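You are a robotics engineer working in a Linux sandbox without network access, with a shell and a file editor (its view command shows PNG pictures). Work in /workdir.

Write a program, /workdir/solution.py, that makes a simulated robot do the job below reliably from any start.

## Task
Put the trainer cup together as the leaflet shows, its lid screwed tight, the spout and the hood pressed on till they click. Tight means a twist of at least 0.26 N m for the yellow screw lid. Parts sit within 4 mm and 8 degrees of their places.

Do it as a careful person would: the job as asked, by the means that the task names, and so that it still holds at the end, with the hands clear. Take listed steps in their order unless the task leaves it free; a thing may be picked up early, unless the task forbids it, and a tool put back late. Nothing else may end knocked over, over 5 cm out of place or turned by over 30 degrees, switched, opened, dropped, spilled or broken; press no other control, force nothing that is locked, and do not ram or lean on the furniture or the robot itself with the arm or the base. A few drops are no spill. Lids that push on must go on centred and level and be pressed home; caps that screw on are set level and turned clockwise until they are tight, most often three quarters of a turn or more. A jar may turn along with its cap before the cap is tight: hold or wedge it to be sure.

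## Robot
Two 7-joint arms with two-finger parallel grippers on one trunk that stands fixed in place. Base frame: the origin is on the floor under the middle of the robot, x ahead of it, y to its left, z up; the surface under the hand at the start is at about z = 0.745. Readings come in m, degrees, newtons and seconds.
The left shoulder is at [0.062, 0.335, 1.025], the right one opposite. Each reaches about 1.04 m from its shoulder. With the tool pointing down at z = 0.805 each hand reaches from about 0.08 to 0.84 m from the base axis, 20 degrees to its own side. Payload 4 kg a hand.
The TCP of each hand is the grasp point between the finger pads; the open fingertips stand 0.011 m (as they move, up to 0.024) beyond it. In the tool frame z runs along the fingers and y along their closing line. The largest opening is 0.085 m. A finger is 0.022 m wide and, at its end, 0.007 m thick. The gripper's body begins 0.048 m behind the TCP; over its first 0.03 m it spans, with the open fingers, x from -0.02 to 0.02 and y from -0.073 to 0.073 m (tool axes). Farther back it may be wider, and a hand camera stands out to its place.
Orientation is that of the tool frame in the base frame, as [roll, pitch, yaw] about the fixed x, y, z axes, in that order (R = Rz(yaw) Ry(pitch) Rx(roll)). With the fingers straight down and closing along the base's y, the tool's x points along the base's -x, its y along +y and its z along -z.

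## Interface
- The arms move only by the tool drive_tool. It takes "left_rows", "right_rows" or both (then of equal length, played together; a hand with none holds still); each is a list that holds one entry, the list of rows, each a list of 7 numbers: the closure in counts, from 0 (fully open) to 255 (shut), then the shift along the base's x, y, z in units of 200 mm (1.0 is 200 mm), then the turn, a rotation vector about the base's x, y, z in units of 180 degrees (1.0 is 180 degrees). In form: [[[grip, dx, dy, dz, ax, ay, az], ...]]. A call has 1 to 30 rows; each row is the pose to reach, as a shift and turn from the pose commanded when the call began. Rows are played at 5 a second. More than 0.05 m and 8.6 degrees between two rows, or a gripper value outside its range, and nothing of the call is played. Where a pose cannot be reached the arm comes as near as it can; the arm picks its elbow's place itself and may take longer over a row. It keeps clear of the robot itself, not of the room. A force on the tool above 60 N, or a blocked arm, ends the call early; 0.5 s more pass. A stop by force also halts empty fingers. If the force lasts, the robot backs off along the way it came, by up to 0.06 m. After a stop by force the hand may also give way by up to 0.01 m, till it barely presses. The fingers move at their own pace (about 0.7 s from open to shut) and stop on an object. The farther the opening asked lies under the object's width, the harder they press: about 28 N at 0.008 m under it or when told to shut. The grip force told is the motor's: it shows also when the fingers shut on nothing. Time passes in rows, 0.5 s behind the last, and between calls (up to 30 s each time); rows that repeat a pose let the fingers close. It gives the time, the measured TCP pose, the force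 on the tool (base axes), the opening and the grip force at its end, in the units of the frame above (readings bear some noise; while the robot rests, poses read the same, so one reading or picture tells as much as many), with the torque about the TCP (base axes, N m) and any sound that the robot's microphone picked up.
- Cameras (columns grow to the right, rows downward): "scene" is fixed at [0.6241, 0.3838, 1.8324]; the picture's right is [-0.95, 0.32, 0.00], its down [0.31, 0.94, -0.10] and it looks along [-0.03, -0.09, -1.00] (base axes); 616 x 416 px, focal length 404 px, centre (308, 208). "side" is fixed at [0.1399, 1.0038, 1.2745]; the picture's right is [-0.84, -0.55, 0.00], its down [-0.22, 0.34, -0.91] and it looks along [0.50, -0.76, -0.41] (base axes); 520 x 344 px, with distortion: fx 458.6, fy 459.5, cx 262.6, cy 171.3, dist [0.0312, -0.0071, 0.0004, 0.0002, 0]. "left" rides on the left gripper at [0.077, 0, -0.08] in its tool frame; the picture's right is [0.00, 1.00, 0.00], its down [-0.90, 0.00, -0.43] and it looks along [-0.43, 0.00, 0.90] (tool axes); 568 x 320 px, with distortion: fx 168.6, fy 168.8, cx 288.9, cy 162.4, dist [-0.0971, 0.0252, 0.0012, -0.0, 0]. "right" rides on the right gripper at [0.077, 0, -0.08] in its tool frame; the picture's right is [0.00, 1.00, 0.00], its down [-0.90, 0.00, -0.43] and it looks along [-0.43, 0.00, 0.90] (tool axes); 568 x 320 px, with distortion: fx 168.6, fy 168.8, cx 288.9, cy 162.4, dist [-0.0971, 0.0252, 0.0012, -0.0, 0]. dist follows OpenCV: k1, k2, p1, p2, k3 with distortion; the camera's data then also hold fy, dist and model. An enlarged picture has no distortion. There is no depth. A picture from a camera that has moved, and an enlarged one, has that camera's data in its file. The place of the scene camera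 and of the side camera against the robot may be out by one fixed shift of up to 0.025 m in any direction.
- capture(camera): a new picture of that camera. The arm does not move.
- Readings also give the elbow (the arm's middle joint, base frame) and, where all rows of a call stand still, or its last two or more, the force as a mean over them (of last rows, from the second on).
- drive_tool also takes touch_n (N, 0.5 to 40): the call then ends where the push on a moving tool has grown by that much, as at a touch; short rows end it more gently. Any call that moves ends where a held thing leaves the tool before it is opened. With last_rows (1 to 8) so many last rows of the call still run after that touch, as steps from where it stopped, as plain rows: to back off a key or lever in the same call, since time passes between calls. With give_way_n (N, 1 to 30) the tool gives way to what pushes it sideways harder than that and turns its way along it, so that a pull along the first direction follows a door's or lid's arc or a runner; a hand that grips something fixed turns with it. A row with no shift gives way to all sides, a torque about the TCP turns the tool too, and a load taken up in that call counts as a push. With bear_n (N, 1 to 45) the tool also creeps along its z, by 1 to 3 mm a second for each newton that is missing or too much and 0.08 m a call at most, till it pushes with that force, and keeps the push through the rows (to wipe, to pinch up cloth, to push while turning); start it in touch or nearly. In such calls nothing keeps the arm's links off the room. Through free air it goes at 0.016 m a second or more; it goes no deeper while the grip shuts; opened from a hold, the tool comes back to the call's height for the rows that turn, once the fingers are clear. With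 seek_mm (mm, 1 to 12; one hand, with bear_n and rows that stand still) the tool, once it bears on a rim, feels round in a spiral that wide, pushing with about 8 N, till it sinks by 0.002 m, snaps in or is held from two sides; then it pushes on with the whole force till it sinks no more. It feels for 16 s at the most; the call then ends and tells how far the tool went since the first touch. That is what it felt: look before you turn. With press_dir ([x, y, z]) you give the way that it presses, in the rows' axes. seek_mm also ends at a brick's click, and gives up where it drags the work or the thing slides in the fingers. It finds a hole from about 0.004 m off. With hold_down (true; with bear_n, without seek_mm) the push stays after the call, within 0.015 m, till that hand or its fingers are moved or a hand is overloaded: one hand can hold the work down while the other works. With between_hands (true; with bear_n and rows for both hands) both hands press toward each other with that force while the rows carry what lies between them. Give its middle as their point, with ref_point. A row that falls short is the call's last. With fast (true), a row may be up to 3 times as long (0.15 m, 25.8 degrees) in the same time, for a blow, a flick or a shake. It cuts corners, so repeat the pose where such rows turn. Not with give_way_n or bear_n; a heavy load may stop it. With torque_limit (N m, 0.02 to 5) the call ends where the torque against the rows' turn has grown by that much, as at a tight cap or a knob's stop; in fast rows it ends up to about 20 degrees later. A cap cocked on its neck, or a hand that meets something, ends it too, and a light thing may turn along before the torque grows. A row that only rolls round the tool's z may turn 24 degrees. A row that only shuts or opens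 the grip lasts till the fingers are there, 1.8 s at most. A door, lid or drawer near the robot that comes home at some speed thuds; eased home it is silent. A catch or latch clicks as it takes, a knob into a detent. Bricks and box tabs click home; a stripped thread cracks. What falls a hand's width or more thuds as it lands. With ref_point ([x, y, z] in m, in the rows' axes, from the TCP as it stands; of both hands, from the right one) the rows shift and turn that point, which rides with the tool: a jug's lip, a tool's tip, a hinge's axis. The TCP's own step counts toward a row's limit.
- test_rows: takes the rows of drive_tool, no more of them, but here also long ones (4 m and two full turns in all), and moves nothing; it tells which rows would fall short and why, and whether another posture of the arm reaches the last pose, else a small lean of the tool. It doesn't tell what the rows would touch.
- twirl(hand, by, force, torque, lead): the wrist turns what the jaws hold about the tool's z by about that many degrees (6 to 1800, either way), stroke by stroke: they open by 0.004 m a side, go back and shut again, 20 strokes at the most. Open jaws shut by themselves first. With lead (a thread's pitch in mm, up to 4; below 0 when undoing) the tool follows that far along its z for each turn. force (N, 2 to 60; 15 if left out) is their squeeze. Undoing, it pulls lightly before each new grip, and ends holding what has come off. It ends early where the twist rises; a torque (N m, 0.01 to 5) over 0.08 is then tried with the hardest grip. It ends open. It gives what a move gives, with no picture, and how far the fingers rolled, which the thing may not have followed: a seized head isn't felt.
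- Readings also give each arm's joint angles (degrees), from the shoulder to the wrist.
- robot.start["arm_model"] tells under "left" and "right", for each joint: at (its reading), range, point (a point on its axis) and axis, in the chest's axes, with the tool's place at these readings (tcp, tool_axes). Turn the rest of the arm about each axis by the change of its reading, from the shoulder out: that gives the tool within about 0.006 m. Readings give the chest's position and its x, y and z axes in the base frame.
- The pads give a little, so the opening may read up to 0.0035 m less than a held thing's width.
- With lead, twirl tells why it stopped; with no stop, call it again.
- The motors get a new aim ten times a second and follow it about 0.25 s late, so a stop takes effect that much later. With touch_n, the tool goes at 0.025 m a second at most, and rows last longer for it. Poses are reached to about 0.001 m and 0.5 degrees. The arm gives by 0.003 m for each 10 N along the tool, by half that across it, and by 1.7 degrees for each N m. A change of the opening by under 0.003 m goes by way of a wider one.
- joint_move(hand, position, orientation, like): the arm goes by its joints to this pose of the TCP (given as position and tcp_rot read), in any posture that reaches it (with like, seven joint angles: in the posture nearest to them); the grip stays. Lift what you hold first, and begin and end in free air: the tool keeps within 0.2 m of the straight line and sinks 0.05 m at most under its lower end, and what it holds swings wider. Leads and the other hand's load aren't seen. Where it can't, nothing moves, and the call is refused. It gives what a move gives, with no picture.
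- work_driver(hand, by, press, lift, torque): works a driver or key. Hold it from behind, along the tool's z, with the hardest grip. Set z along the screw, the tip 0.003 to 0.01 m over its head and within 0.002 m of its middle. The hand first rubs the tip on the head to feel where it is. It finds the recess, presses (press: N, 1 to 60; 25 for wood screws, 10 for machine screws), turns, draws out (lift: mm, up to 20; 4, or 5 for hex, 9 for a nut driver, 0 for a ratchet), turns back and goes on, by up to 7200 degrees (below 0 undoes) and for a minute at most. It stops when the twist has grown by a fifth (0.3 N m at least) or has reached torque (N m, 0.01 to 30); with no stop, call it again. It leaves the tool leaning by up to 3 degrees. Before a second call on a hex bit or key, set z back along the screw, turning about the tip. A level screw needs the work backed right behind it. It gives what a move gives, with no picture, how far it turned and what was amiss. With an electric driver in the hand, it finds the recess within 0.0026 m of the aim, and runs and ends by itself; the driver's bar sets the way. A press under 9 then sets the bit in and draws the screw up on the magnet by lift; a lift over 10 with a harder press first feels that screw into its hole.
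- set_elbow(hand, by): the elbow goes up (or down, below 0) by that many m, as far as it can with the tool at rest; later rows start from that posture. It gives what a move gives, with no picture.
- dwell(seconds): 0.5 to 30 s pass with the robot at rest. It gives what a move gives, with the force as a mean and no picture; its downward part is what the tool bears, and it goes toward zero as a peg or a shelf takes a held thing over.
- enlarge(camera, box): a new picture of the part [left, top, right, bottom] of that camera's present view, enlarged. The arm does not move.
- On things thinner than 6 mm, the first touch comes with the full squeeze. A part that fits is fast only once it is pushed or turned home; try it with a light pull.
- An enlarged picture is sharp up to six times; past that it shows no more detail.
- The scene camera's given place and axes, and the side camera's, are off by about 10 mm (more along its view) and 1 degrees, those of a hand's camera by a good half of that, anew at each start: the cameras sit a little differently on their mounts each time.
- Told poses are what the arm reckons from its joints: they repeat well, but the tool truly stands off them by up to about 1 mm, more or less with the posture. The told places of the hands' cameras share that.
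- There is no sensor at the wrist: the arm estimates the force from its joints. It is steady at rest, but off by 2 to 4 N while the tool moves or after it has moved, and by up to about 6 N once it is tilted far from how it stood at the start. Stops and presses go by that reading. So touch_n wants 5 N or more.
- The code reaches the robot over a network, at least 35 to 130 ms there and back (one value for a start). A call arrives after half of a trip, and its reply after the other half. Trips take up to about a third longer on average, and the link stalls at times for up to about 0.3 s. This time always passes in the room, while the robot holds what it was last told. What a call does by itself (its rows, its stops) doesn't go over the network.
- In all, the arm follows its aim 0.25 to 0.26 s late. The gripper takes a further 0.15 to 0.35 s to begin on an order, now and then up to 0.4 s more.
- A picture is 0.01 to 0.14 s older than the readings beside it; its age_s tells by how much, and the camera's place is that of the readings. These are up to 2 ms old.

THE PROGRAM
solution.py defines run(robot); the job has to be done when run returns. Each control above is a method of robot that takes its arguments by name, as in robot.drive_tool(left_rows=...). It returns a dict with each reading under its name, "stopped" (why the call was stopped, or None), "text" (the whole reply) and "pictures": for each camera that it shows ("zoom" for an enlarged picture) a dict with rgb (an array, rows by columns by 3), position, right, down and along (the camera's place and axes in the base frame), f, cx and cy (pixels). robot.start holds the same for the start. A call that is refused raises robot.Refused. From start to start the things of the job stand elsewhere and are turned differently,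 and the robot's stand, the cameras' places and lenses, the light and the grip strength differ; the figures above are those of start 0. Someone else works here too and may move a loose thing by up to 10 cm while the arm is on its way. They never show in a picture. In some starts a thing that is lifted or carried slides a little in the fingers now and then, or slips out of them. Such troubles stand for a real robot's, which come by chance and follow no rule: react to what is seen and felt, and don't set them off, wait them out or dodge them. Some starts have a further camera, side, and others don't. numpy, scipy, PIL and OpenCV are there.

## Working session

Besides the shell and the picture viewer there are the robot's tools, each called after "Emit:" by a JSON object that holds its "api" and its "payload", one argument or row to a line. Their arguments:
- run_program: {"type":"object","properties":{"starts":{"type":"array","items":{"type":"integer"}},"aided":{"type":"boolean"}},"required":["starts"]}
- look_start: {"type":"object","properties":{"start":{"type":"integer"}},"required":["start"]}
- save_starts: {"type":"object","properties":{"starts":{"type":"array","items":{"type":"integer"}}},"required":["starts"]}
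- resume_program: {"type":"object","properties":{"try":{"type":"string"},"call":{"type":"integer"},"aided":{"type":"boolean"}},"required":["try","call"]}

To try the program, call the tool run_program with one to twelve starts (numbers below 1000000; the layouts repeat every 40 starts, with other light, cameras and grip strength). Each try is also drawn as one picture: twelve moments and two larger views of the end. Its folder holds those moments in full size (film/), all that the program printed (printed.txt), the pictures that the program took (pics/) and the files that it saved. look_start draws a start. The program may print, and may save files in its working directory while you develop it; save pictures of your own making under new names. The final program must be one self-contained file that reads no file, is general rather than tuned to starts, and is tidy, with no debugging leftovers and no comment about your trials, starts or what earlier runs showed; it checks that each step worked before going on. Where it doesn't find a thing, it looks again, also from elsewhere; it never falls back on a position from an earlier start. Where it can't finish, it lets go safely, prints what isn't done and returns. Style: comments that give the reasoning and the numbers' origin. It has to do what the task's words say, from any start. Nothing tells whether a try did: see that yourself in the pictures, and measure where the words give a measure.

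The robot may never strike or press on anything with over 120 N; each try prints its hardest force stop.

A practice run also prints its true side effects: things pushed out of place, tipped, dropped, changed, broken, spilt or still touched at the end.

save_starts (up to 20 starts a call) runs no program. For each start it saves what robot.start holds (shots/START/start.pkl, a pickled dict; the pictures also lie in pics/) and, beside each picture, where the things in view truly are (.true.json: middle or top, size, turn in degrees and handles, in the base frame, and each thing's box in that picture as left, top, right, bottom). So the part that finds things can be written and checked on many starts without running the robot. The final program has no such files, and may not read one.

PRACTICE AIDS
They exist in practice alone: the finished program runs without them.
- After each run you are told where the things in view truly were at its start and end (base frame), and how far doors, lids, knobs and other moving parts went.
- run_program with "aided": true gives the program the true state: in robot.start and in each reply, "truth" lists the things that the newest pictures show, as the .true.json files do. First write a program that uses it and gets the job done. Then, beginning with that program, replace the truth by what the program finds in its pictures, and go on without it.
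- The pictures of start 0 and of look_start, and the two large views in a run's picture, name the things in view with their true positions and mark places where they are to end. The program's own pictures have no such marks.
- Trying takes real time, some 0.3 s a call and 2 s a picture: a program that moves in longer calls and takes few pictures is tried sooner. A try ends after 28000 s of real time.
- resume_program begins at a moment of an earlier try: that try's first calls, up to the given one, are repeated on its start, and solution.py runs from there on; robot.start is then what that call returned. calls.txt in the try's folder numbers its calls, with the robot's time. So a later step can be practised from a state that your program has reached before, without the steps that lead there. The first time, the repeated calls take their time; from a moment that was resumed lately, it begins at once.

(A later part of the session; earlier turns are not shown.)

```bash
cd /workdir && cat dev/p4_job.py
```

```text
# ---------------------------------------------------------------- the job

# Places and bearings of the left camera that take in the table from 0.39 m above it. The last
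# one looks across the front strip, and its other bearing shows up the camera's mounting error.
# The wider ones fill in the corners of the arm's reach, for a part that is not found.
SURVEY = [((0.64, 0.55), 30), ((0.64, 0.32), 0), ((0.64, 0.10), -30), ((0.46, 0.06), -90)]
WIDER = [((0.70, 0.70), 45), ((0.42, 0.50), 90), ((0.72, 0.32), 0), ((0.70, -0.08), -40), ((0.40, -0.05), -90)]
# The right hand waits beyond the table's things, or stands by, nearly level, with its elbow out.
PARKED = pose((0.32, -0.35, 1.0), tool_axes(30)), [0, 5, 0, 120, 0, 60, 30]
STANDBY = pose((0.40, -0.05, 1.0), tool_axes(90, 80)), [-35, 80, -70, 125, 60, -15, 45]
# From this posture the left arm reaches the whole table with its joints far from their ends.
READY = pose((0.48, 0.40, HIGH), tool_axes(10)), [-10, 15, 0, 95, 0, 70, 0]
MATE = {RING: CUP, BASKET: CUP, STRAW: BASKET, SEAL: BASKET, LID: CUP, SPOUT: LID, HOOD: LID}
# How far short of its seat (mm) the hand may be stopped. The fingertips may meet the cup first, and
# the loose parts then drop in by themselves; a part that misses its hole stops much higher.
SHORT = {RING: 8, BASKET: 15, STRAW: 15, SEAL: 4, LID: 3.5, SPOUT: 8, HOOD: 8}
PITCH, TURNS = 4, 540               # the lid's thread: mm a turn, and degrees for the 6 mm down to its seat
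TIGHT = 0.26                        # N m, from the task
SQUARE = 5                          # of the task's 8 degrees for the handles; reading them is good to 2
HANDLE = 16 * MM                    # the width of a handle
PLAY = 14 * MM                      # the fingers open so much wider than a part: thrice a close look's error a side
# Where a fallen part is held, and its width there (x, z and width in mm): the ring by a handle.
SIDE_GRIP = {CUP: (0, 70, 58), RING: (56.3, 25, 7.5), BASKET: (0, 28, 38), STRAW: (0, 78, 11.2),
             SEAL: (0, 6.8, 47.6), LID: (0, 16, 58.6), SPOUT: (0, 7, 28.7), HOOD: (0, 17, 54)}
# From this lean a part surely drops onto its foot. It is well short of the part's tipping angle.
STEADY = {CUP: 0, RING: 0, BASKET: 0, STRAW: 0, SEAL: 75, LID: 30, SPOUT: 30, HOOD: 30}
LEAFLET = np.array([np.cos(np.radians(36)), 0, -np.sin(np.radians(36))])    # its normal: it leans back 36 degrees


def grip_pose(part, bearing, tilt=0):
    """The TCP's pose with the part's axis 8 mm inside the pads, and their lowest corner at about part.tips."""
    T = part.place()
    axes = turn(-righting(T)) @ tool_axes(bearing, tilt)
    height = part.tips + 8 * MM * np.cos(np.radians(tilt)) + 6 * MM * abs(np.sin(np.radians(tilt)))
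    return pose(carry(T, UP * height) - axes[:, 2] * (fingertip(part.width) - 8 * MM), axes)


def slant_of(T):
    """The tilt that the tool needs to hold a part upright, given the part's pose in the tool."""
    return np.degrees(np.arctan2(T[0, 2], -T[2, 2]))


def best_rest(part, slant):
    """The least lean at which a part held so comes to rest, and the tool's tilt for letting it go.

    Beyond 60 degrees the hand's body nears the table, and beyond -45 its camera.
    """
    for most in (60, 75):
        if -46 < slant < most + STEADY[part] + 1:
            return 0, min(slant, most)
    rests = [(rest, slant - np.sign(slant) * rest) for rest in (LYING[part], 180)]
    return next(rest for rest in rests if rest[0] == 180 or part is not SEAL and -46 < rest[1] < 76)


def held_spread(part):
    """The pads fix a part along their closing line; across it, it may slide and swing."""
    return spread((4, 0.4, 4), (1.5 if part in (SEAL, RING) else 0.6, 6, 6 if part is RING else 0))


def hold_pose(back, handles=0):
    """The right hand `back` from its hold on the cup, midway up the gaps inside the handles."""
    axes = tool_axes(90 + handles, 80)      # 10 degrees down keeps the wrist off the table
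    return pose(CUP.position() + UP * 63 * MM - axes[:, 2] * (6 * MM + back), axes)


def stack():
    """The cup and all that has been put on it."""
    return [part for part in PARTS if part is CUP or part.carrier is CUP]


def stack_top():
    return max(carry(part.place(), part.points)[:, 2].max() for part in stack())


def bear_angle(view):
    """Degrees from the cup's -y side to the bear on its label, or None if that is not in view."""
    # The bear is 60 degrees wide and 22 to 54 mm up; it fills 0.3 of this patch.
    angle, height = np.meshgrid(np.radians(np.arange(-60, 61)), np.arange(20, 56) * MM)
    surface = np.dstack([CUP.radius * np.sin(angle), -CUP.radius * np.cos(angle), height]) + CUP.position()
    # Nothing else on the cup is reddish, but for scraps of mirrored wood; so it takes the largest patch.
    labels = cv2.connectedComponents(np.uint8(view.at(view.chroma()[..., 0] > 0.3, surface) > 0.5))[1]
    brown = labels == 1 + np.bincount(labels.ravel(), minlength=2)[1:].argmax()
    if brown.mean() < 0.02:
        return None
    middle = np.degrees(angle[brown].mean())
    beyond = 100 * max(0.26 - brown.mean(), 0) * (abs(middle) > 25)     # part of it may be round the side
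    return middle + np.sign(middle) * beyond


def askew():
    """Degrees by which the handles are off square to the bear, which lies toward the cup's -y."""
    return wrap(heading(RING.place()[:3, 0]) - heading(CUP.place()[:3, 0]), 180)


class Job:
    """The work, step by step. A step that finds something amiss raises Trouble, and is taken again."""

    def __init__(self, robot):
        self.left, self.right = Arm(robot, "left"), Arm(robot, "right")
        self.left.other, self.right.other = self.right, self.left
        self.fixtures = []          # columns that are not parts: the straw's peg
        self.views = []             # the first survey
        self.first = {}             # where it showed each part
        self.site = None            # where the cup is put together
        self.watching = False       # whether the right hand is beside the cup
        self.faced = False          # whether the cup has been stood there with its bear to the right
        self.turned = 0             # degrees that the lid has been turned
        self.seated = [CUP]         # parts that have been seen in their places
        self.fast = set()           # parts that are screwed tight or have clicked

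    # ------------------------------------------------------------ getting about

    def columns(self, without=None):
        """All that stands on the table, as obstacles."""
        return self.fixtures + [column(carry(part.place(), piece)) for part in PARTS for piece in part.pieces
                                if part.known and part is not without and part.carrier is not self.left]

    def right_columns(self):
        """The right hand while it is low over the table: distance behind its TCP, radius and height."""
        sizes = [(0, 0.05, 0.03), (0.08, 0.08, 0.12), (0.16, 0.055, 0.09), (0.24, 0.05, 0.06), (0.32, 0.06, 0.08)]
        places = [carry(self.right.goal, -back * UP) for back, _, _ in sizes]
        return [[x, y, radius, z + above] for (x, y, z), (_, radius, above) in zip(places, sizes) if self.watching]

    def travel(self, target, rest=2):
        """Empty, the left hand keeps 0.1 m up, in case a loose part has been moved unseen."""
        floor = TABLE + (RIM if self.left.load() else 0.10)
        self.left.travel(target, self.columns() + self.right_columns(), floor, rest)

    def rise(self):
        """Slowly out from among the things, and then up."""
        left = self.left
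        left.aim(left.pose)
        left.drive(moved(left.goal, UP * 0.02), step=0.01)
        left.drive(left.overhead(left.goal))

    def withdraw(self):
        """Takes the left hand straight up and away, and its arm into its best posture."""
        self.rise()
        self.left.swing(*READY)

    def swoop(self, T, then):
        """Comes down to a tilted pose from above, as only a move by the joints sets the elbow's place."""
        left, swivel = self.left, self.left.swivel_for(T, then)
        if swivel is None:
            raise Trouble("the left arm cannot get there")
        self.rise()
        left.swing(left.overhead(T), left.posture(left.overhead(T), swivel))
        left.move(T, step=0.03, rest=3)

    def park_right(self):
        if self.watching:
            self.right.travel(STANDBY[0], self.columns(), TABLE, rest=0)
            self.watching = False
            self.right.swing(*PARKED)

    def watch(self):
        """Brings the right camera to where it sees the whole cup from the side."""
        if not self.watching:
            self.right.swing(*STANDBY)
            self.watching = True
        target = hold_pose(0.10)
        if distance(target[:3, 3], self.right.position()) > 0.01:
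            self.right.set_fingers(CUP.radius * 2 + 10 * MM, wait=False)
            self.right.travel(target, self.columns(), TABLE, rest=3)

    def over_cup(self, bearing, rest=2):
        self.travel(pose([*CUP.position()[:2], stack_top() + 0.045], tool_axes(bearing)), rest)

    # ------------------------------------------------------------ finding things

    def overlook(self, place, bearing, height=0.39):
        """Brings the left camera over a place on the table."""
        axes = tool_axes(bearing, 8)
        # Farther out stands the leaflet, and farther to the right the other hand.
        lens = np.clip(place[0], 0.33, 0.72), max(place[1], -0.13), TABLE + height
        self.travel(pose(lens - axes @ self.left.mount[:3, 3], axes), rest=3)

    def survey(self, places):
        """A wide and an enlarged view from above each place."""
        views = []
        for (x, y), bearing in places:
            self.overlook((x, y), bearing)
            views += [self.left.look(), self.left.look(np.array([x - 0.03, y, TABLE]), 0.22)]
        return views

    def calibrate(self, sightings):
        """Parts on a table of known height, seen from several sides, tell how the camera sits."""
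        parts = dict.fromkeys(part for _, part in sightings)
        for part in parts:
            ground(part, 0 if part is CUP else TRAY / 2)
        unknown = {part: spread((15, 15, 0.3)) if part is CUP else table_spread(part) for part in parts}
        return fit(sightings, {self.left.camera: spread(5, 0.5), **unknown})

    def explore(self):
        """Finds all parts. The straw comes last, since its thin outline needs the camera set."""
        self.right.swing(*PARKED)
        self.left.swing(*READY)
        self.views = self.survey(SURVEY)
        self.left.camera.balance(self.views)
        found = [part for part in PARTS if part is not STRAW and locate(part, self.views, guesses(part, self.views))]
        if len(found) < 3:      # too few to set the camera by
            raise Trouble("the parts are not on the table")
        self.calibrate([sighting for part in found for sighting in in_sight(self.views, part)])
        self.first = {part: part.position() for part in found if part is not CUP}
        for part in PARTS:
            part.lost = part not in found and not locate(part, self.views, guesses(part, self.views))
            if part.lost:
                self.search(part)
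        self.fixtures = [[*STRAW.position()[:2], 4 * MM, TABLE + 0.04]]

    def search(self, part):
        """Looks for a part near its last place, on the cup, and then over the whole table."""
        x, y = part.position()[:2]
        nearby = [((x + 0.12, y + 0.03), 15), ((x + 0.06, y - 0.08), -45)]
        last, known, part.lost = part.place(), part.known, True
        self.park_right()
        self.left.set_fingers(OPEN, wait=False)
        for places in [nearby] * known + [WIDER, SURVEY]:
            views = self.survey(places)
            poses = guesses(part, views, any_way=True)
            for _ in range(2):
                if part.lost and locate(part, views, poses, any_way=True):
                    poses = [T for T in poses if distance(T[:3, 3], part.position()) > 0.03]
                    self.examine(part, part.middle())
            if part.lost and places is nearby and part is not CUP and self.site is not None:
                self.examine(part, self.seat(part) + UP * part.height / 2, self.perches(part, last))
            if not part.lost:
                return self.withdraw()
        part.put(last)
        part.known = known
        raise Trouble(f"the {part.name} is nowhere to be seen")

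    def perches(self, part, last):
        """Poses in which a part may have dropped onto the cup: into its seat, or cocked above it."""
        seated = pose(self.seat(part), turn(righting(last)) @ last[:3, :3])
        lift, tilts = (0.047, (6, 15)) if part is STRAW else (0.008, (12, 30))      # the straw on the basket's floor
        pivot = carry(seated, UP * min(part.tips, 0.05))
        return [seated] + [moved(seated, UP * lift, turn(UP * side) @ (tilt, 0, 0), pivot)
                           for tilt in tilts for side in range(0, 360, 60)]

    def examine(self, part, middle, perches=()):
        """Enlarged, slanting views from four sides tell just how a lost part lies, if it is there."""
        views = []
        for aside in ((0.06, -0.22, 0), (0.18, 0, 0), (0.06, 0.22, 0), (-0.07, 0.03, 0)):
            self.overlook(middle + aside, 0, 0.32)
            views.append(self.left.look(middle, part.size + 0.04))
        poses = perches or [T for T in guesses(part, views, any_way=True)
                            if distance(T[:3, 3], middle) < part.size + 0.05]
        part.lost = locate(part, views, poses, any_way=True, carrier=CUP if perches else None) < 0.5

    def close_up(self, part):
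        return self.left.look(part.middle(), part.size + 8 * MM)

    def measure(self, part, reaches=(8, 4, 2, 1)):
        """A close look at a part that stands free. False if it is not where it was."""
        before, loose = part.pose, part.carrier is None
        limits = table_spread(part) if loose else spread(3, 5)
        if loose and part is STRAW:
            limits[2] = 0           # its thin top does not tell how high it stands
        elif loose:
            ground(part, TRAY / 2)
        if fit([(self.close_up(part), part)], {part: limits}, reaches)[0] < part.share:
            part.pose = before
            return False
        if loose:
            ground(part, 0, TRAY)
        return True

    def glance(self, around):
        """A wide look round a place, for parts that someone has moved by up to 0.1 m. Returns the view."""
        view = self.left.look()
        for part in PARTS:
            loose = part.carrier is None and part is not STRAW and not part.lost
            if loose and distance(part.position(), around) < 0.25:
                before = part.pose
                poses = [T for T in guesses(part, [view]) if distance(T[:3, 3], before[:3, 3]) < 0.15]
                if locate(part, [view], poses) and distance(part.position(), before[:3, 3]) < 0.012:
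                    part.pose = before      # within this look's own error
< truncated lines 280-644 >
...eft.move(moved(left.goal, UP * 0.05), step=0.02)
        self.over_cup(left.bearing)

    def square_handles(self):
        """The ring lies loose, so a knock or a slip of the cup may leave it askew. True once it is seen square."""
        self.watch()
        for _ in range(4):
            if not self.read_turns():
                return False
            if abs(askew()) < SQUARE:
                return True
            self.swing_handles(-askew())
        return False

    def find_cup(self):
        """Finds the cup again, with all that is on it, by the colour of its topmost part."""
        top, ringed, before = [part for part in self.seated if part is not STRAW][-1], RING in self.seated, CUP.pose
        x, y = CUP.position()[:2]
        grid = level_grid((x - 0.15, y - 0.15), (x + 0.15, y + 0.15), 2 * MM, carry(top.place(), top.pivot)[2])
        for place in (((x + 0.14, y + 0.03), 0), ((x + 0.08, y + 0.12), 60)):
            view = self.survey([place])[0]
            patch = view.at(view.mask(top), grid) > 0.5
            if patch.sum() < 30:
                continue
            centre = np.append(np.median(grid[patch], 0)[:2], TABLE)
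            view, fits = self.left.look(centre + UP * 0.07, 0.10), []
            yaws = sorted(range(-75, 91, 15), key=abs) if ringed else [0]
            for guess in [before] + [pose(centre, turn(UP * yaw) @ before[:3, :3]) for yaw in yaws]:
                CUP.put(guess)
                shares = fit(in_sight([view], top) + in_sight([view], RING) * ringed or [(view, CUP)],
                             {CUP: spread((15, 15, 0), (0, 0, 8))}, (20, 12, 6, 3, 1.5))
                fits.append((np.mean(shares), CUP.pose))
                if min(shares) > 0.7:
                    break
            share, CUP.pose = max(fits, key=lambda choice: choice[0])
            if share > top.share:
                return True
        CUP.pose = before
        return False

    # ------------------------------------------------------------ joining a part to the cup

    def compare(self, part, limits):
        """Fits the part and the cup in both cameras at once, so that the cameras' errors cancel.

        False if either is not there. From above, the fingers hide much of a part, so less will do.
        """
        cameras = [self.left.camera, self.right.camera]
        before = {body: body.pose for body in (*cameras, CUP, part)}
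        foot = part.position()
        low, high = TABLE + 0.045, max(foot[2] + min(part.height, 0.06), stack_top()) + 0.01
        views = [self.right.look(np.append(foot[:2], (low + high) / 2), max((high - low) / 2, 0.045)),
                 self.left.look((part.middle() * 2 + CUP.middle()) / 3, max(part.radius + 0.025, 0.055))]
        sightings = [(view, p) for p in [part] + [p for p in stack() if p not in (part, STRAW)] for view in views]
        unknown = {part: limits, CUP: spread((3, 3, 0), (0, 0, 0 if part is RING else 3)),
                   **{camera: spread(0.4, 0.15) for camera in cameras}}
        side, above, cup = refit(sightings, unknown, part)
        seen = side > 0.5 and above > 0.3 and cup > 0.4
        for body in cameras if seen else before:
            body.pose = before[body]
        return seen

    def seat_height(self, part):
        return part.seat + (PITCH * MM * max(TURNS - self.turned, 0) / 360 if part is LID else 0)

    def seat(self, part):
        """Where the part's foot comes to rest when it is put on."""
        return np.append(MATE[part].position()[:2], TABLE + self.seat_height(part))

    def offer(self, part, nudge):
        """Lines the held part up above its seat and lowers it. True if it went all the way."""
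        left = self.left
        # It hovers 8 mm above the cup; of the ring only the band has to, 48 mm above its foot.
        lift = UP * (stack_top() + 0.008 - self.seat(part)[2] - (0.048 if part is RING else 0))
        bearing = self.choose_bearing(part, self.seat(part))
        # It comes in higher at first, as it may have slid down in the fingers.
        self.travel(self.upright(part, self.seat(part) + lift + UP * 0.012, bearing), rest=3)
        self.watch()
        if part is RING:
            self.faced = False      # unless the cup is seen to stand as it was left
            if not self.read_turns() or abs(heading(CUP.place()[:3, 0])) > 15:
                raise Trouble("the cup has turned")
            self.faced = True
        for look in range(5):
            if not self.compare(part, held_spread(part)):
                raise Trouble(f"the {part.name} or the cup is not where it should be")
            left.aim(left.pose)
            if part is RING:
                bearing -= askew()
            off, tilt = distance(part.position(), self.seat(part) + nudge), lean(part.place())
            left.move(self.upright(part, self.seat(part) + lift + nudge, bearing), step=0.01, rest=2)
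            if look and off < 2 * MM and tilt < 2:      # so small a last correction needs no check
                break
        home = self.upright(part, self.seat(part) + nudge, bearing)
        left.clicked = False
        left.feel(moved(home, -UP * 4 * MM), rest=0)
        if not left.holds():
            raise Trouble(f"the {part.name} has left the fingers")
        down = left.pose[2, 3] - home[2, 3] < SHORT[part] * MM
        return self.press(part, down) if part in (SPOUT, HOOD) else down

    def press(self, part, down):
        """Presses a part that is down on its seat till it clicks, at most as hard as the fingers squeeze."""
        left = self.left
        for force in (12, 20, 28):
            if down and not left.clicked:
                left.drive(left.goal, rest=4, bear_n=force)
        if left.clicked:
            self.fast.add(part)
        left.drive(left.pose)
        return left.clicked

    def sits(self, part):
        """Whether the part, let go, is well within the task's 4 mm and 8 degrees of its place.

        A part that has clicked or is tight can be nowhere else, so its look may be further out.
        """
        self.over_cup(self.left.bearing)
        self.watch()
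        if part in (RING, LID):
            self.read_turns()
        tilt = 0.5 if part is STRAW else 2.5     # only the straw's top shows, and its collar lies flat
        seen = self.compare(part, spread((2, 1.2, 3), (tilt, tilt, 6 if part is RING else 0)))
        miss, slack = part.position() - self.seat(part), 1.6 if part in self.fast else 1
        good = (seen and np.hypot(*miss[:2]) < 3 * MM * slack and abs(miss[2]) < 2.5 * MM * slack
                and lean(part.place()) < 4 * slack and (part is not RING or abs(askew()) < SQUARE))
        if good and part not in self.seated:
            self.seated.append(part)
        return good

    def join(self, part):
        """Brings a part from wherever it is now to its place on the cup."""
        if part.lost:
            self.stand_up(part)
        if part.carrier is CUP and self.sits(part):
            return
        if part in self.fast:       # pulling at it would lift the whole cup
            raise Trouble(f"the {part.name} has clicked, but is not seen in its place")
        if not self.cup_ready():
            self.place_cup()
        if part.carrier is not self.left:
            self.pick(part)
        # Further tries are shifted along y, which the cameras judge worst.
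        if not any(self.offer(part, np.array([0, nudge * MM, 0])) for nudge in (0, 1.2, -1.2, 2.4, -2.4)):
            raise Trouble(f"the {part.name} does not go on")
        self.release(part, CUP)
        if part in self.fast:
            part.put(pose(self.seat(part)), CUP)
        if not self.sits(part):
            raise Trouble(f"the {part.name} does not sit right")

    # ------------------------------------------------------------ screwing the lid on

    def let_cup_go(self):
        if self.right.closure == 255:
            self.right.set_fingers(CUP.radius * 2 + 10 * MM)
            self.right.move(moved(self.right.goal, -0.10 * self.right.goal[:3, 2]), step=0.02, rest=2)

    def hold_cup(self):
        """The right hand's fingers go in between the cup and its handles, and shut."""
        right, handles = self.right, wrap(heading(RING.place()[:3, 0]), 180)
        right.move(hold_pose(0.10, handles), hold_pose(0.04, handles), step=0.02)
        if right.drive(hold_pose(0, handles), step=5 * MM, rest=1, touch_n=TOUCH + 2):     # a level hand reads worse
            right.move(hold_pose(0.10, handles), step=0.02)
            raise Trouble("the right hand cannot get round the cup")
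        right.set_fingers(0)
        if abs(right.reading("opening") - 2 * CUP.radius) > 3.5 * MM:
            raise Trouble("the right hand has not got hold of the cup")

    def run_down(self):
        """Spins the lid down its thread, to 15 degrees before the seat."""
        left = self.left
        while self.turned < TURNS - 20:
            reply = left.call("twirl", hand="left", by=TURNS - 15 - self.turned, force=20, torque=TIGHT, lead=PITCH)
            self.turned += reply["fingers rolled"]
            left.aim(left.pose)
            left.bearing = left.unwound(left.pose)
            if reply["fingers rolled"] < 5:
                raise Trouble("the lid has jammed on its thread")
        if left.bearing < -60:      # the wrist needs room for the last strokes
            left.roll(-left.bearing)

    def twist(self):
        """The torque on the left hand, with some offset. One reading is 0.15 N m off, so it takes five."""
        return np.mean([self.left.call("dwell", seconds=0.5)["left_torque"][2] for _ in range(5)])

    def held_turn(self):
        """The bear's angle as the right camera sees it between its own fingers; NaN if it does not."""
        angle = bear_angle(self.right.look(CUP.position() + (0, -CUP.radius, 0.04), 0.04))
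        return np.nan if angle is None else angle

    def tighten(self):
        """Turns on in steps that add 0.2 N m at most, to twice the twist asked or till a grip slips.

        A weak grip lets the cup slip not far above TIGHT, so the hand also presses it on the table.
        After 16 degrees of slip the handles would meet the right hand's fingers and stay behind.
        """
        left = self.left
        left.set_fingers(0)
        slack, twists, start = [self.twist()], [0] * 8, self.held_turn()
        while left.bearing > -150:      # near the wrist's end
            left.move(moved(left.goal, vector=-5 * UP), bear_n=3.5)
            self.turned += 5
            if self.turned < TURNS:
                slack.append(self.twist())
                continue
            twists.append(self.twist() - np.mean(slack))
            slipped = start - self.held_turn() > 8 and max(twists) > TIGHT
            if slipped or np.mean(twists[-2:]) > 2 * TIGHT or np.mean(twists[-8:]) > 1.2 * TIGHT:
                return True
        return np.mean(twists[-8:]) > TIGHT - 0.05      # the offset is known no better

    def screw(self):
        """Screws the lid tight while the right hand holds the cup, and checks that it has come down."""
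        left = self.left
        if LID not in self.fast:
            self.square_handles()
            bearing = heading(CUP.position() - left.shoulder) + BENDS[2]    # the wrist's longest way clockwise
            self.over_cup(bearing)
            if not self.compare(LID, spread((1, 1, 2))):
                raise Trouble("the cup is not where it was")
            self.hold_cup()
            left.set_fingers(LID.width + PLAY, wait=False)
            if left.feel(grip_pose(LID, bearing)):
                raise Trouble("the left hand cannot get round the lid")
            self.run_down()
            if self.tighten():
                self.fast.add(LID)
            LID.pose = pose([*LID.pose[:2, 3], LID.seat])
            left.set_fingers(LID.width + PLAY)
            self.let_cup_go()
            self.withdraw()
        if LID not in self.fast:
            raise Trouble("the lid does not get tight")
        if not self.sits(LID):
            raise Trouble("the lid is tight but not down on its seat")
        if abs(askew()) > SQUARE:
            self.square_handles()

    def check_handles(self):
        if not self.square_handles():
            raise Trouble("they are not seen square to the bear")

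    # ------------------------------------------------------------ the order of work

    def recover(self, let_go):
        """After a mishap: gets both hands clear, and looks where the cup is now."""
        left, part = self.left, self.left.load()
        left.aim(left.pose)
        self.right.aim(self.right.pose)
        if part and not left.holds():           # it has slipped out
            part.put(pose([*part.position()[:2], TABLE], part.place()[:3, :3]))
            part.lost = True
        elif part in self.fast:
            self.release(part, CUP)
        elif not part and left.reading("opening") > left.asked() + 3 * MM:
            left.set_fingers(left.reading("opening") + PLAY)
        self.let_cup_go()
        self.withdraw()
        self.park_right()
        if left.load() and (let_go or part.lost or part is RING and not self.cup_ready()):
            self.set_down(part)
        if self.faced and not left.load():
            self.find_cup()

    def steps(self):
        yield "finding the parts", self.explore
        yield "standing the cup", self.place_cup
        for part in PARTS[1:]:
            yield f"putting on the {part.name}", lambda part=part: self.join(part)
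            if part is LID:
                yield "tightening the lid", self.screw
        yield "checking the handles", self.check_handles

    def work(self):
        """Takes each step, up to five times. Returns the names of the steps that are not done."""
        steps = list(self.steps())
        for index, (name, step) in enumerate(steps):
            for attempt in range(5):
                try:
                    if attempt:     # a first mishap is no reason to give up a good grip
                        self.recover(let_go=attempt > 1)
                    elif index and abs(self.left.reading("joint angles")[2]) > 60:
                        self.withdraw()     # tilted grips have twisted the upper arm, which costs reach
                    step()
                    break
                except Exception as trouble:    # whatever it was, the hands must not stay where they are
                    print(f"While {name}: {trouble}.")
            else:
                return [name for name, _ in steps[index:]]
        return []


def run(robot):
    job = Job(robot)
    left_over = job.work()
    try:
        if left_over:
            job.recover(let_go=True)
        else:
            job.withdraw()
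        job.park_right()
    except Exception as trouble:
        print("Clearing the hands:", trouble)
    print("Not done: " + ", ".join(left_over) if left_over else "The trainer cup is together.")
```

Emit:
{"api": "run_program", "payload": {
  "starts": [187,188,189,190,191,192,193,194,195,196,197,198],
  "aided": false
}}

```text
start 187: the program ran to its end; ended at 456 s after 285 calls; force stops 0; side effects: none; picture: runs/052_start187/film.png
truly, at the start (base frame, m): blue trainer cup middle [0.743, 0.259, 0.799], turned 89.0 degrees; orange handle ring middle [0.758, 0.365, 0.773], turned 12.0 degrees; green fruit basket middle [0.558, 0.364, 0.777], turned 157.0 degrees; white inner straw middle [0.733, 0.465, 0.813], turned 85.0 degrees; pink seal ring middle [0.565, 0.018, 0.751], turned -178.0 degrees; yellow screw lid middle [0.618, 0.263, 0.767], turned -143.0 degrees; teal spout middle [0.633, 0.143, 0.767], turned -21.0 degrees; purple hood middle [0.646, 0.076, 0.772], turned -111.0 degrees; white tray middle [0.704, 0.061, 0.751], turned -95.0 degrees
truly, at the end (base frame, m): blue trainer cup middle [0.432, 0.217, 0.799], turned -11.0 degrees; orange handle ring middle [0.432, 0.217, 0.809], turned -12.0 degrees; green fruit basket middle [0.433, 0.217, 0.83], turned 136.0 degrees; white inner straw middle [0.433, 0.217, 0.817], turned 54.0 degrees; pink seal ring middle [0.433, 0.217, 0.862], turned 179.0 degrees; yellow screw lid middle [0.432, 0.217, 0.862], turned 24.0 degrees; teal spout middle [0.432, 0.217, 0.89], turned -3.0 degrees; purple hood middle [0.432, 0.217, 0.895], turned -80.0 degrees; cream tray middle [0.693, 0.514, 0.764], turned -95.0 degrees
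The trainer cup is together.

start 188: the program ran to its end; ended at 430 s after 272 calls; force stops 0; side effects: none; picture: runs/052_start188/film.png
truly, at the start (base frame, m): blue trainer cup middle [0.632, 0.408, 0.799], turned 175.0 degrees; orange handle ring middle [0.455, 0.625, 0.777], turned -91.0 degrees; green fruit basket middle [0.396, 0.472, 0.777], turned -66.0 degrees; white inner straw middle [0.546, 0.534, 0.813], turned 84.0 degrees; pink seal ring middle [0.606, 0.259, 0.751], turned -159.0 degrees; yellow screw lid middle [0.479, 0.14, 0.771], turned 63.0 degrees; teal spout middle [0.504, 0.047, 0.767], turned -37.0 degrees; purple hood middle [0.493, 0.387, 0.768], turned 8.0 degrees; cream tray middle [0.505, 0.583, 0.764], turned -96.0 degrees; white tray middle [0.556, 0.117, 0.751], turned -89.0 degrees
truly, at the end (base frame, m): blue trainer cup middle [0.282, 0.212, 0.799], turned -7.0 degrees; orange handle ring middle [0.283, 0.212, 0.809], turned 174.0 degrees; green fruit basket middle [0.282, 0.211, 0.83], turned -94.0 degrees; white inner straw middle [0.282, 0.212, 0.817], turned 56.0 degrees; pink seal ring middle [0.283, 0.212, 0.862], turned -99.0 degrees; yellow screw lid middle [0.282, 0.212, 0.862], turned -117.0 degrees; teal spout middle [0.282, 0.212, 0.89], turned -4.0 degrees; purple hood middle [0.282, 0.212, 0.895], turned 1.0 degrees; cream tray middle [0.505, 0.583, 0.764], turned -96.0 degrees; trainer cup leaflet middle [0.799, 0.294, 0.878], turned -90.0 degrees; white tray middle [0.556, 0.117, 0.751], turned -89.0 degrees
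The trainer cup is together.

start 189: the program ran to its end; ended at 450 s after 300 calls; force stops 0; side effects: none; picture: runs/052_start189/film.png
truly, at the start (base frame, m): blue trainer cup middle [0.62, 0.43, 0.799], turned -15.0 degrees; orange handle ring middle [0.521, 0.572, 0.775], turned 159.0 degrees; green fruit basket middle [0.578, 0.735, 0.777], turned 78.0 degrees; white inner straw middle [0.656, 0.55, 0.813], turned 90.0 degrees; pink seal ring middle [0.649, 0.332, 0.751], turned -51.0 degrees; yellow screw lid middle [0.626, 0.112, 0.771], turned 166.0 degrees; teal spout middle [0.486, 0.202, 0.763], turned -104.0 degrees; purple hood middle [0.499, 0.431, 0.768], turned 14.0 degrees; cream tray middle [0.611, 0.595, 0.764], turned -90.0 degrees; white tray middle [0.611, 0.165, 0.751], turned -90.0 degrees
truly, at the end (base frame, m): blue trainer cup middle [0.336, 0.21, 0.799], turned -10.0 degrees; orange handle ring middle [0.336, 0.21, 0.809], turned 170.0 degrees; green fruit basket middle [0.337, 0.21, 0.83], turned 30.0 degrees; white inner straw middle [0.336, 0.21, 0.817], turned 59.0 degrees; pink seal ring middle [0.336, 0.21, 0.862], turned -34.0 degrees; yellow screw lid middle [0.336, 0.21, 0.862], turned -21.0 degrees; teal spout middle [0.336, 0.21, 0.89], turned -87.0 degrees; purple hood middle [0.336, 0.21, 0.895], turned 1.0 degrees; cream tray middle [0.611, 0.595, 0.764], turned -90.0 degrees; white tray middle [0.611, 0.165, 0.751], turned -90.0 degrees; trainer cup leaflet middle [0.847, 0.293, 0.878], turned -88.0 degrees
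The trainer cup is together.

start 190: the program ran to its end; ended at 485 s after 296 calls; force stops 0; side effects: none; picture: runs/052_start190/film.png
truly, at the start (base frame, m): blue trainer cup middle [0.567, 0.324, 0.799], turned -120.0 degrees; orange handle ring middle [0.645, 0.682, 0.775], turned 87.0 degrees; green fruit basket middle [0.517, 0.433, 0.777], turned 145.0 degrees; white inner straw middle [0.654, 0.565, 0.813], turned 90.0 degrees; pink seal ring middle [0.748, 0.192, 0.756], turned -152.0 degrees; yellow screw lid middle [0.607, 0.227, 0.771], turned 7.0 degrees; teal spout middle [0.798, 0.117, 0.763], turned 161.0 degrees; purple hood middle [0.52, 0.102, 0.768], turned 54.0 degrees; cream tray middle [0.608, 0.61, 0.764], turned -90.0 degrees
truly, at the end (base frame, m): blue trainer cup middle [0.391, 0.211, 0.799], turned -2.0 degrees; orange handle ring middle [0.392, 0.211, 0.809], turned -1.0 degrees; green fruit basket middle [0.391, 0.21, 0.83], turned 132.0 degrees; white inner straw middle [0.39, 0.21, 0.817], turned 68.0 degrees; pink seal ring middle [0.391, 0.211, 0.862], turned -164.0 degrees; yellow screw lid middle [0.391, 0.211, 0.862], turned -174.0 degrees; teal spout middle [0.391, 0.211, 0.89], turned 178.0 degrees; purple hood middle [0.391, 0.211, 0.895], turned 80.0 degrees; cream tray middle [0.608, 0.61, 0.764], turned -90.0 degrees; white tray middle [0.661, 0.165, 0.751], turned -90.0 degrees
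The trainer cup is together.

start 191: the program ran to its end; ended at 501 s after 309 calls; force stops 0; side effects: none; picture: runs/052_start191/film.png
truly, at the start (base frame, m): blue trainer cup middle [0.599, 0.177, 0.799], turned 170.0 degrees; orange handle ring middle [0.522, 0.474, 0.775], turned 24.0 degrees; green fruit basket middle [0.685, 0.587, 0.777], turned -179.0 degrees; white inner straw middle [0.692, 0.384, 0.813], turned 83.0 degrees; pink seal ring middle [0.558, -0.125, 0.751], turned -69.0 degrees; yellow screw lid middle [0.631, 0.054, 0.771], turned 174.0 degrees; teal spout middle [0.801, -0.066, 0.763], turned 61.0 degrees; purple hood middle [0.692, -0.036, 0.772], turned 45.0 degrees; white tray middle [0.661, 0.015, 0.751], turned -90.0 degrees
truly, at the end (base frame, m): blue trainer cup middle [0.392, 0.21, 0.799], turned -1.0 degrees; orange handle ring middle [0.392, 0.21, 0.809], turned 0.0 degrees; green fruit basket middle [0.392, 0.21, 0.83], turned 163.0 degrees; white inner straw middle [0.393, 0.21, 0.817], turned 56.0 degrees; pink seal ring middle [0.392, 0.21, 0.862], turned 22.0 degrees; yellow screw lid middle [0.392, 0.21, 0.862], turned 6.0 degrees; teal spout middle [0.392, 0.21, 0.89], turned 89.0 degrees; purple hood middle [0.392, 0.21, 0.895], turned 76.0 degrees; cream tray middle [0.652, 0.434, 0.764], turned -97.0 degrees
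While putting on the seal ring: the left hand was stopped in row 12 (left hand): the held thing left the tool; the commanded pose is now the measured one.
The trainer cup is together.

start 192: the program ran to its end; ended at 484 s after 284 calls; force stops 0; side effects: none; picture: runs/052_start192/film.png
truly, at the start (base frame, m): blue trainer cup middle [0.584, 0.267, 0.799], turned 91.0 degrees; orange handle ring middle [0.415, 0.401, 0.775], turned -161.0 degrees; green fruit basket middle [0.577, 0.631, 0.777], turned -10.0 degrees; white inner straw middle [0.606, 0.45, 0.813], turned 90.0 degrees; pink seal ring middle [0.594, 0.04, 0.755], turned 142.0 degrees; yellow screw lid middle [0.469, 0.247, 0.767], turned -179.0 degrees; teal spout middle [0.513, 0.319, 0.763], turned -57.0 degrees; purple hood middle [0.568, -0.058, 0.768], turned -156.0 degrees; cream tray middle [0.561, 0.495, 0.764], turned -90.0 degrees; white tray middle [0.554, 0.077, 0.751], turned -84.0 degrees; trainer cup leaflet middle [0.797, 0.257, 0.878], turned -90.0 degrees
truly, at the end (base frame, m): blue trainer cup middle [0.007, 0.186, 0.074], turned 90.0 degrees; orange handle ring middle [0.24, 0.618, 0.773], turned -151.0 degrees; green fruit basket middle [0.577, 0.631, 0.777], turned -10.0 degrees; white inner straw middle [0.606, 0.45, 0.813], turned 90.0 degrees; pink seal ring middle [0.594, 0.04, 0.755], turned 142.0 degrees; yellow screw lid middle [0.469, 0.247, 0.767], turned -179.0 degrees; teal spout middle [0.513, 0.319, 0.763], turned -57.0 degrees; purple hood middle [0.568, -0.058, 0.768], turned -156.0 degrees; cream tray middle [0.561, 0.495, 0.764], turned -90.0 degrees; trainer cup leaflet middle [0.797, 0.257, 0.878], turned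 -90.0 degrees; white tray middle [0.554, 0.077, 0.751], turned -84.0 degrees
While putting on the handle ring: the left hand was stopped in row 10 (left hand): the held thing left the tool; the commanded pose is now the measured one.
While putting on the handle ring: the left hand was stopped in row 8 (left hand): the held thing left the tool; the commanded pose is now the measured one.
While putting on the handle ring: the left arm was stopped (left hand): the held thing left the tool; the commanded pose is now the measured one.
While putting on the handle ring: the cup is nowhere to be seen.
While putting on the handle ring: the cup is nowhere to be seen.
Not done: putting on the handle ring, putting on the fruit basket, putting on the straw, putting on the seal ring, putting on the screw lid, tightening the lid, putting on the spout, putting on the hood, checking the handles

start 193: the program ran to its end; ended at 463 s after 289 calls; force stops 0; side effects: none; picture: runs/052_start193/film.png
truly, at the start (base frame, m): blue trainer cup middle [0.568, 0.265, 0.799], turned 10.0 degrees; orange handle ring middle [0.512, 0.606, 0.775], turned 149.0 degrees; green fruit basket middle [0.551, 0.366, 0.777], turned 52.0 degrees; white inner straw middle [0.683, 0.515, 0.813], turned 81.0 degrees; pink seal ring middle [0.577, 0.16, 0.755], turned 66.0 degrees; yellow screw lid middle [0.506, 0.059, 0.767], turned 110.0 degrees; teal spout middle [0.639, 0.152, 0.767], turned -80.0 degrees; purple hood middle [0.79, 0.029, 0.768], turned 75.0 degrees; cream tray middle [0.645, 0.567, 0.764], turned -99.0 degrees; white tray middle [0.657, 0.11, 0.751], turned -93.0 degrees
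truly, at the end (base frame, m): blue trainer cup middle [0.373, 0.213, 0.799], turned -12.0 degrees; orange handle ring middle [0.373, 0.213, 0.809], turned 169.0 degrees; green fruit basket middle [0.373, 0.213, 0.83], turned 37.0 degrees; white inner straw middle [0.373, 0.213, 0.817], turned 55.0 degrees; pink seal ring middle [0.373, 0.212, 0.862], turned 61.0 degrees; yellow screw lid middle [0.373, 0.213, 0.862], turned -60.0 degrees; teal spout middle [0.373, 0.213, 0.89], turned -63.0 degrees; purple hood middle [0.373, 0.213, 0.895], turned 101.0 degrees; cream tray middle [0.645, 0.567, 0.764], turned -99.0 degrees; white tray middle [0.657, 0.11, 0.751], turned -93.0 degrees
The trainer cup is together.

start 194: the program ran to its end; ended at 479 s after 294 calls; force stops 0; side effects: none; picture: runs/052_start194/film.png
truly, at the start (base frame, m): blue trainer cup middle [0.685, 0.245, 0.799], turned -145.0 degrees; orange handle ring middle [0.591, 0.379, 0.775], turned 77.0 degrees; green fruit basket middle [0.641, 0.573, 0.777], turned 76.0 degrees; white inner straw middle [0.706, 0.4, 0.813], turned 90.0 degrees; pink seal ring middle [0.517, 0.067, 0.751], turned 66.0 degrees; yellow screw lid middle [0.553, 0.174, 0.767], turned -59.0 degrees; teal spout middle [0.579, 0.251, 0.763], turned 34.0 degrees; purple hood middle [0.77, -0.117, 0.768], turned -12.0 degrees; cream tray middle [0.661, 0.445, 0.764], turned -90.0 degrees; white tray middle [0.661, 0.015, 0.751], turned -90.0 degrees
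truly, at the end (base frame, m): blue trainer cup middle [0.377, 0.183, 0.799], turned -9.0 degrees; orange handle ring middle [0.377, 0.183, 0.809], turned -9.0 degrees; green fruit basket middle [0.377, 0.184, 0.83], turned 44.0 degrees; white inner straw middle [0.376, 0.184, 0.817], turned 74.0 degrees; pink seal ring middle [0.377, 0.183, 0.862], turned 65.0 degrees; yellow screw lid middle [0.377, 0.183, 0.862], turned 118.0 degrees; teal spout middle [0.377, 0.183, 0.89], turned 44.0 degrees; purple hood middle [0.377, 0.183, 0.895], turned 20.0 degrees; cream tray middle [0.661, 0.445, 0.764], turned -90.0 degrees
The trainer cup is together.

start 195: the program ran to its end; ended at 636 s after 384 calls; force stops 0; side effects: none; picture: runs/052_start195/film.png
truly, at the start (base frame, m): blue trainer cup middle [0.441, 0.34, 0.799], turned -121.0 degrees; orange handle ring middle [0.574, 0.305, 0.773], turned 85.0 degrees; green fruit basket middle [0.621, 0.557, 0.78], turned 81.0 degrees; white inner straw middle [0.606, 0.45, 0.813], turned 90.0 degrees; pink seal ring middle [0.693, 0.014, 0.754], turned -22.0 degrees; yellow screw lid middle [0.615, 0.201, 0.767], turned -6.0 degrees; teal spout middle [0.493, 0.202, 0.763], turned 161.0 degrees; purple hood middle [0.543, 0.127, 0.772], turned 92.0 degrees; white tray middle [0.563, 0.063, 0.751], turned -89.0 degrees; cream tray middle [0.561, 0.495, 0.764], turned -90.0 degrees
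truly, at the end (base frame, m): blue trainer cup middle [0.28, 0.213, 0.799], turned -3.0 degrees; orange handle ring middle [0.28, 0.212, 0.809], turned 177.0 degrees; green fruit basket middle [0.281, 0.213, 0.83], turned 56.0 degrees; white inner straw middle [0.281, 0.213, 0.817], turned 74.0 degrees; pink seal ring middle [0.281, 0.213, 0.862], turned -58.0 degrees; yellow screw lid middle [0.28, 0.213, 0.862], turned 178.0 degrees; teal spout middle [0.28, 0.213, 0.89], turned 178.0 degrees; purple hood middle [0.28, 0.213, 0.895], turned 118.0 degrees; cream tray middle [0.561, 0.495, 0.764], turned -90.0 degrees; trainer cup leaflet middle [0.799, 0.283, 0.878], turned -89.0 degrees
While putting on the seal ring: the left hand was stopped in row 5 (left hand): the held thing left the tool; the commanded pose is now the measured one.
While putting on the seal ring: the left arm was stopped (left hand): the held thing left the tool; the commanded pose is now the measured one.
The trainer cup is together.

start 196: the program ran to its end; ended at 469 s after 303 calls; force stops 0; side effects: none; picture: runs/052_start196/film.png
truly, at the start (base frame, m): blue trainer cup middle [0.678, 0.314, 0.799], turned 127.0 degrees; orange handle ring middle [0.671, 0.622, 0.775], turned 111.0 degrees; green fruit basket middle [0.425, 0.537, 0.777], turned 16.0 degrees; white inner straw middle [0.659, 0.512, 0.813], turned 88.0 degrees; pink seal ring middle [0.513, 0.078, 0.756], turned 156.0 degrees; yellow screw lid middle [0.5, 0.354, 0.767], turned -64.0 degrees; teal spout middle [0.489, 0.228, 0.763], turned -80.0 degrees; purple hood middle [0.624, 0.064, 0.772], turned -174.0 degrees; white tray middle [0.599, 0.09, 0.751], turned -90.0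 degrees; cream tray middle [0.615, 0.558, 0.764], turned -92.0 degrees
truly, at the end (base frame, m): blue trainer cup middle [0.343, 0.211, 0.799], turned -5.0 degrees; orange handle ring middle [0.343, 0.21, 0.809], turned -5.0 degrees; green fruit basket middle [0.343, 0.21, 0.83], turned -19.0 degrees; white inner straw middle [0.342, 0.21, 0.817], turned 65.0 degrees; pink seal ring middle [0.343, 0.209, 0.862], turned -160.0 degrees; yellow screw lid middle [0.343, 0.211, 0.862], turned 97.0 degrees; teal spout middle [0.343, 0.211, 0.89], turned -66.0 degrees; purple hood middle [0.343, 0.211, 0.895], turned -148.0 degrees; cream tray middle [0.615, 0.558, 0.764], turned -92.0 degrees; trainer cup leaflet middle [0.843, 0.331, 0.878], turned -91.0 degrees; white tray middle [0.599, 0.09, 0.751], turned -90.0 degrees
The trainer cup is together.

start 197: the program ran to its end; ended at 448 s after 288 calls; force stops 0; side effects: none; picture: runs/052_start197/film.png
truly, at the start (base frame, m): blue trainer cup middle [0.556, 0.412, 0.799], turned 59.0 degrees; orange handle ring middle [0.552, 0.639, 0.777], turned 136.0 degrees; green fruit basket middle [0.389, 0.43, 0.777], turned -142.0 degrees; white inner straw middle [0.606, 0.55, 0.813], turned 90.0 degrees; pink seal ring middle [0.412, 0.186, 0.751], turned 94.0 degrees; yellow screw lid middle [0.518, 0.145, 0.771], turned 90.0 degrees; teal spout middle [0.702, 0.079, 0.763], turned 7.0 degrees; purple hood middle [0.613, 0.145, 0.772], turned 90.0 degrees; white tray middle [0.568, 0.19, 0.751], turned -90.0 degrees; cream tray middle [0.561, 0.595, 0.764], turned -90.0 degrees
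truly, at the end (base frame, m): blue trainer cup middle [0.277, 0.21, 0.799], turned -8.0 degrees; orange handle ring middle [0.277, 0.209, 0.809], turned 172.0 degrees; green fruit basket middle [0.277, 0.21, 0.83], turned -170.0 degrees; white inner straw middle [0.277, 0.21, 0.817], turned 57.0 degrees; pink seal ring middle [0.278, 0.209, 0.862], turned 104.0 degrees; yellow screw lid middle [0.277, 0.21, 0.862], turned -89.0 degrees; teal spout middle [0.277, 0.21, 0.89], turned 28.0 degrees; purple hood middle [0.277, 0.21, 0.895], turned 109.0 degrees; cream tray middle [0.561, 0.595, 0.764], turned -90.0 degrees; white tray middle [0.568, 0.19, 0.751], turned -90.0 degrees; trainer cup leaflet middle [0.794, 0.38, 0.878], turned -90.0 degrees
The trainer cup is together.

start 198: the program ran to its end; ended at 442 s after 280 calls; force stops 0; side effects: none; picture: runs/052_start198/film.png
truly, at the start (base frame, m): blue trainer cup middle [0.709, 0.22, 0.799], turned 169.0 degrees; orange handle ring middle [0.602, 0.545, 0.775], turned -26.0 degrees; green fruit basket middle [0.627, 0.26, 0.777], turned -173.0 degrees; white inner straw middle [0.752, 0.475, 0.813], turned 102.0 degrees; pink seal ring middle [0.763, 0.341, 0.751], turned 2.0 degrees; yellow screw lid middle [0.675, 0.017, 0.771], turned 117.0 degrees; teal spout middle [0.8, 0.265, 0.763], turned 55.0 degrees; purple hood middle [0.715, 0.131, 0.772], turned -24.0 degrees; cream tray middle [0.699, 0.509, 0.764], turned -78.0 degrees; white tray middle [0.711, 0.065, 0.751], turned -90.0 degrees
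truly, at the end (base frame, m): blue trainer cup middle [0.439, 0.211, 0.799], turned -5.0 degrees; orange handle ring middle [0.44, 0.21, 0.809], turned -5.0 degrees; green fruit basket middle [0.44, 0.211, 0.83], turned -171.0 degrees; white inner straw middle [0.439, 0.212, 0.817], turned 87.0 degrees; pink seal ring middle [0.441, 0.211, 0.862], turned -5.0 degrees; yellow screw lid middle [0.439, 0.211, 0.862], turned -50.0 degrees; teal spout middle [0.439, 0.211, 0.89], turned 63.0 degrees; purple hood middle [0.439, 0.211, 0.895], turned -7.0 degrees; cream tray middle [0.699, 0.509, 0.764], turned -78.0 degrees
The trainer cup is together.
```

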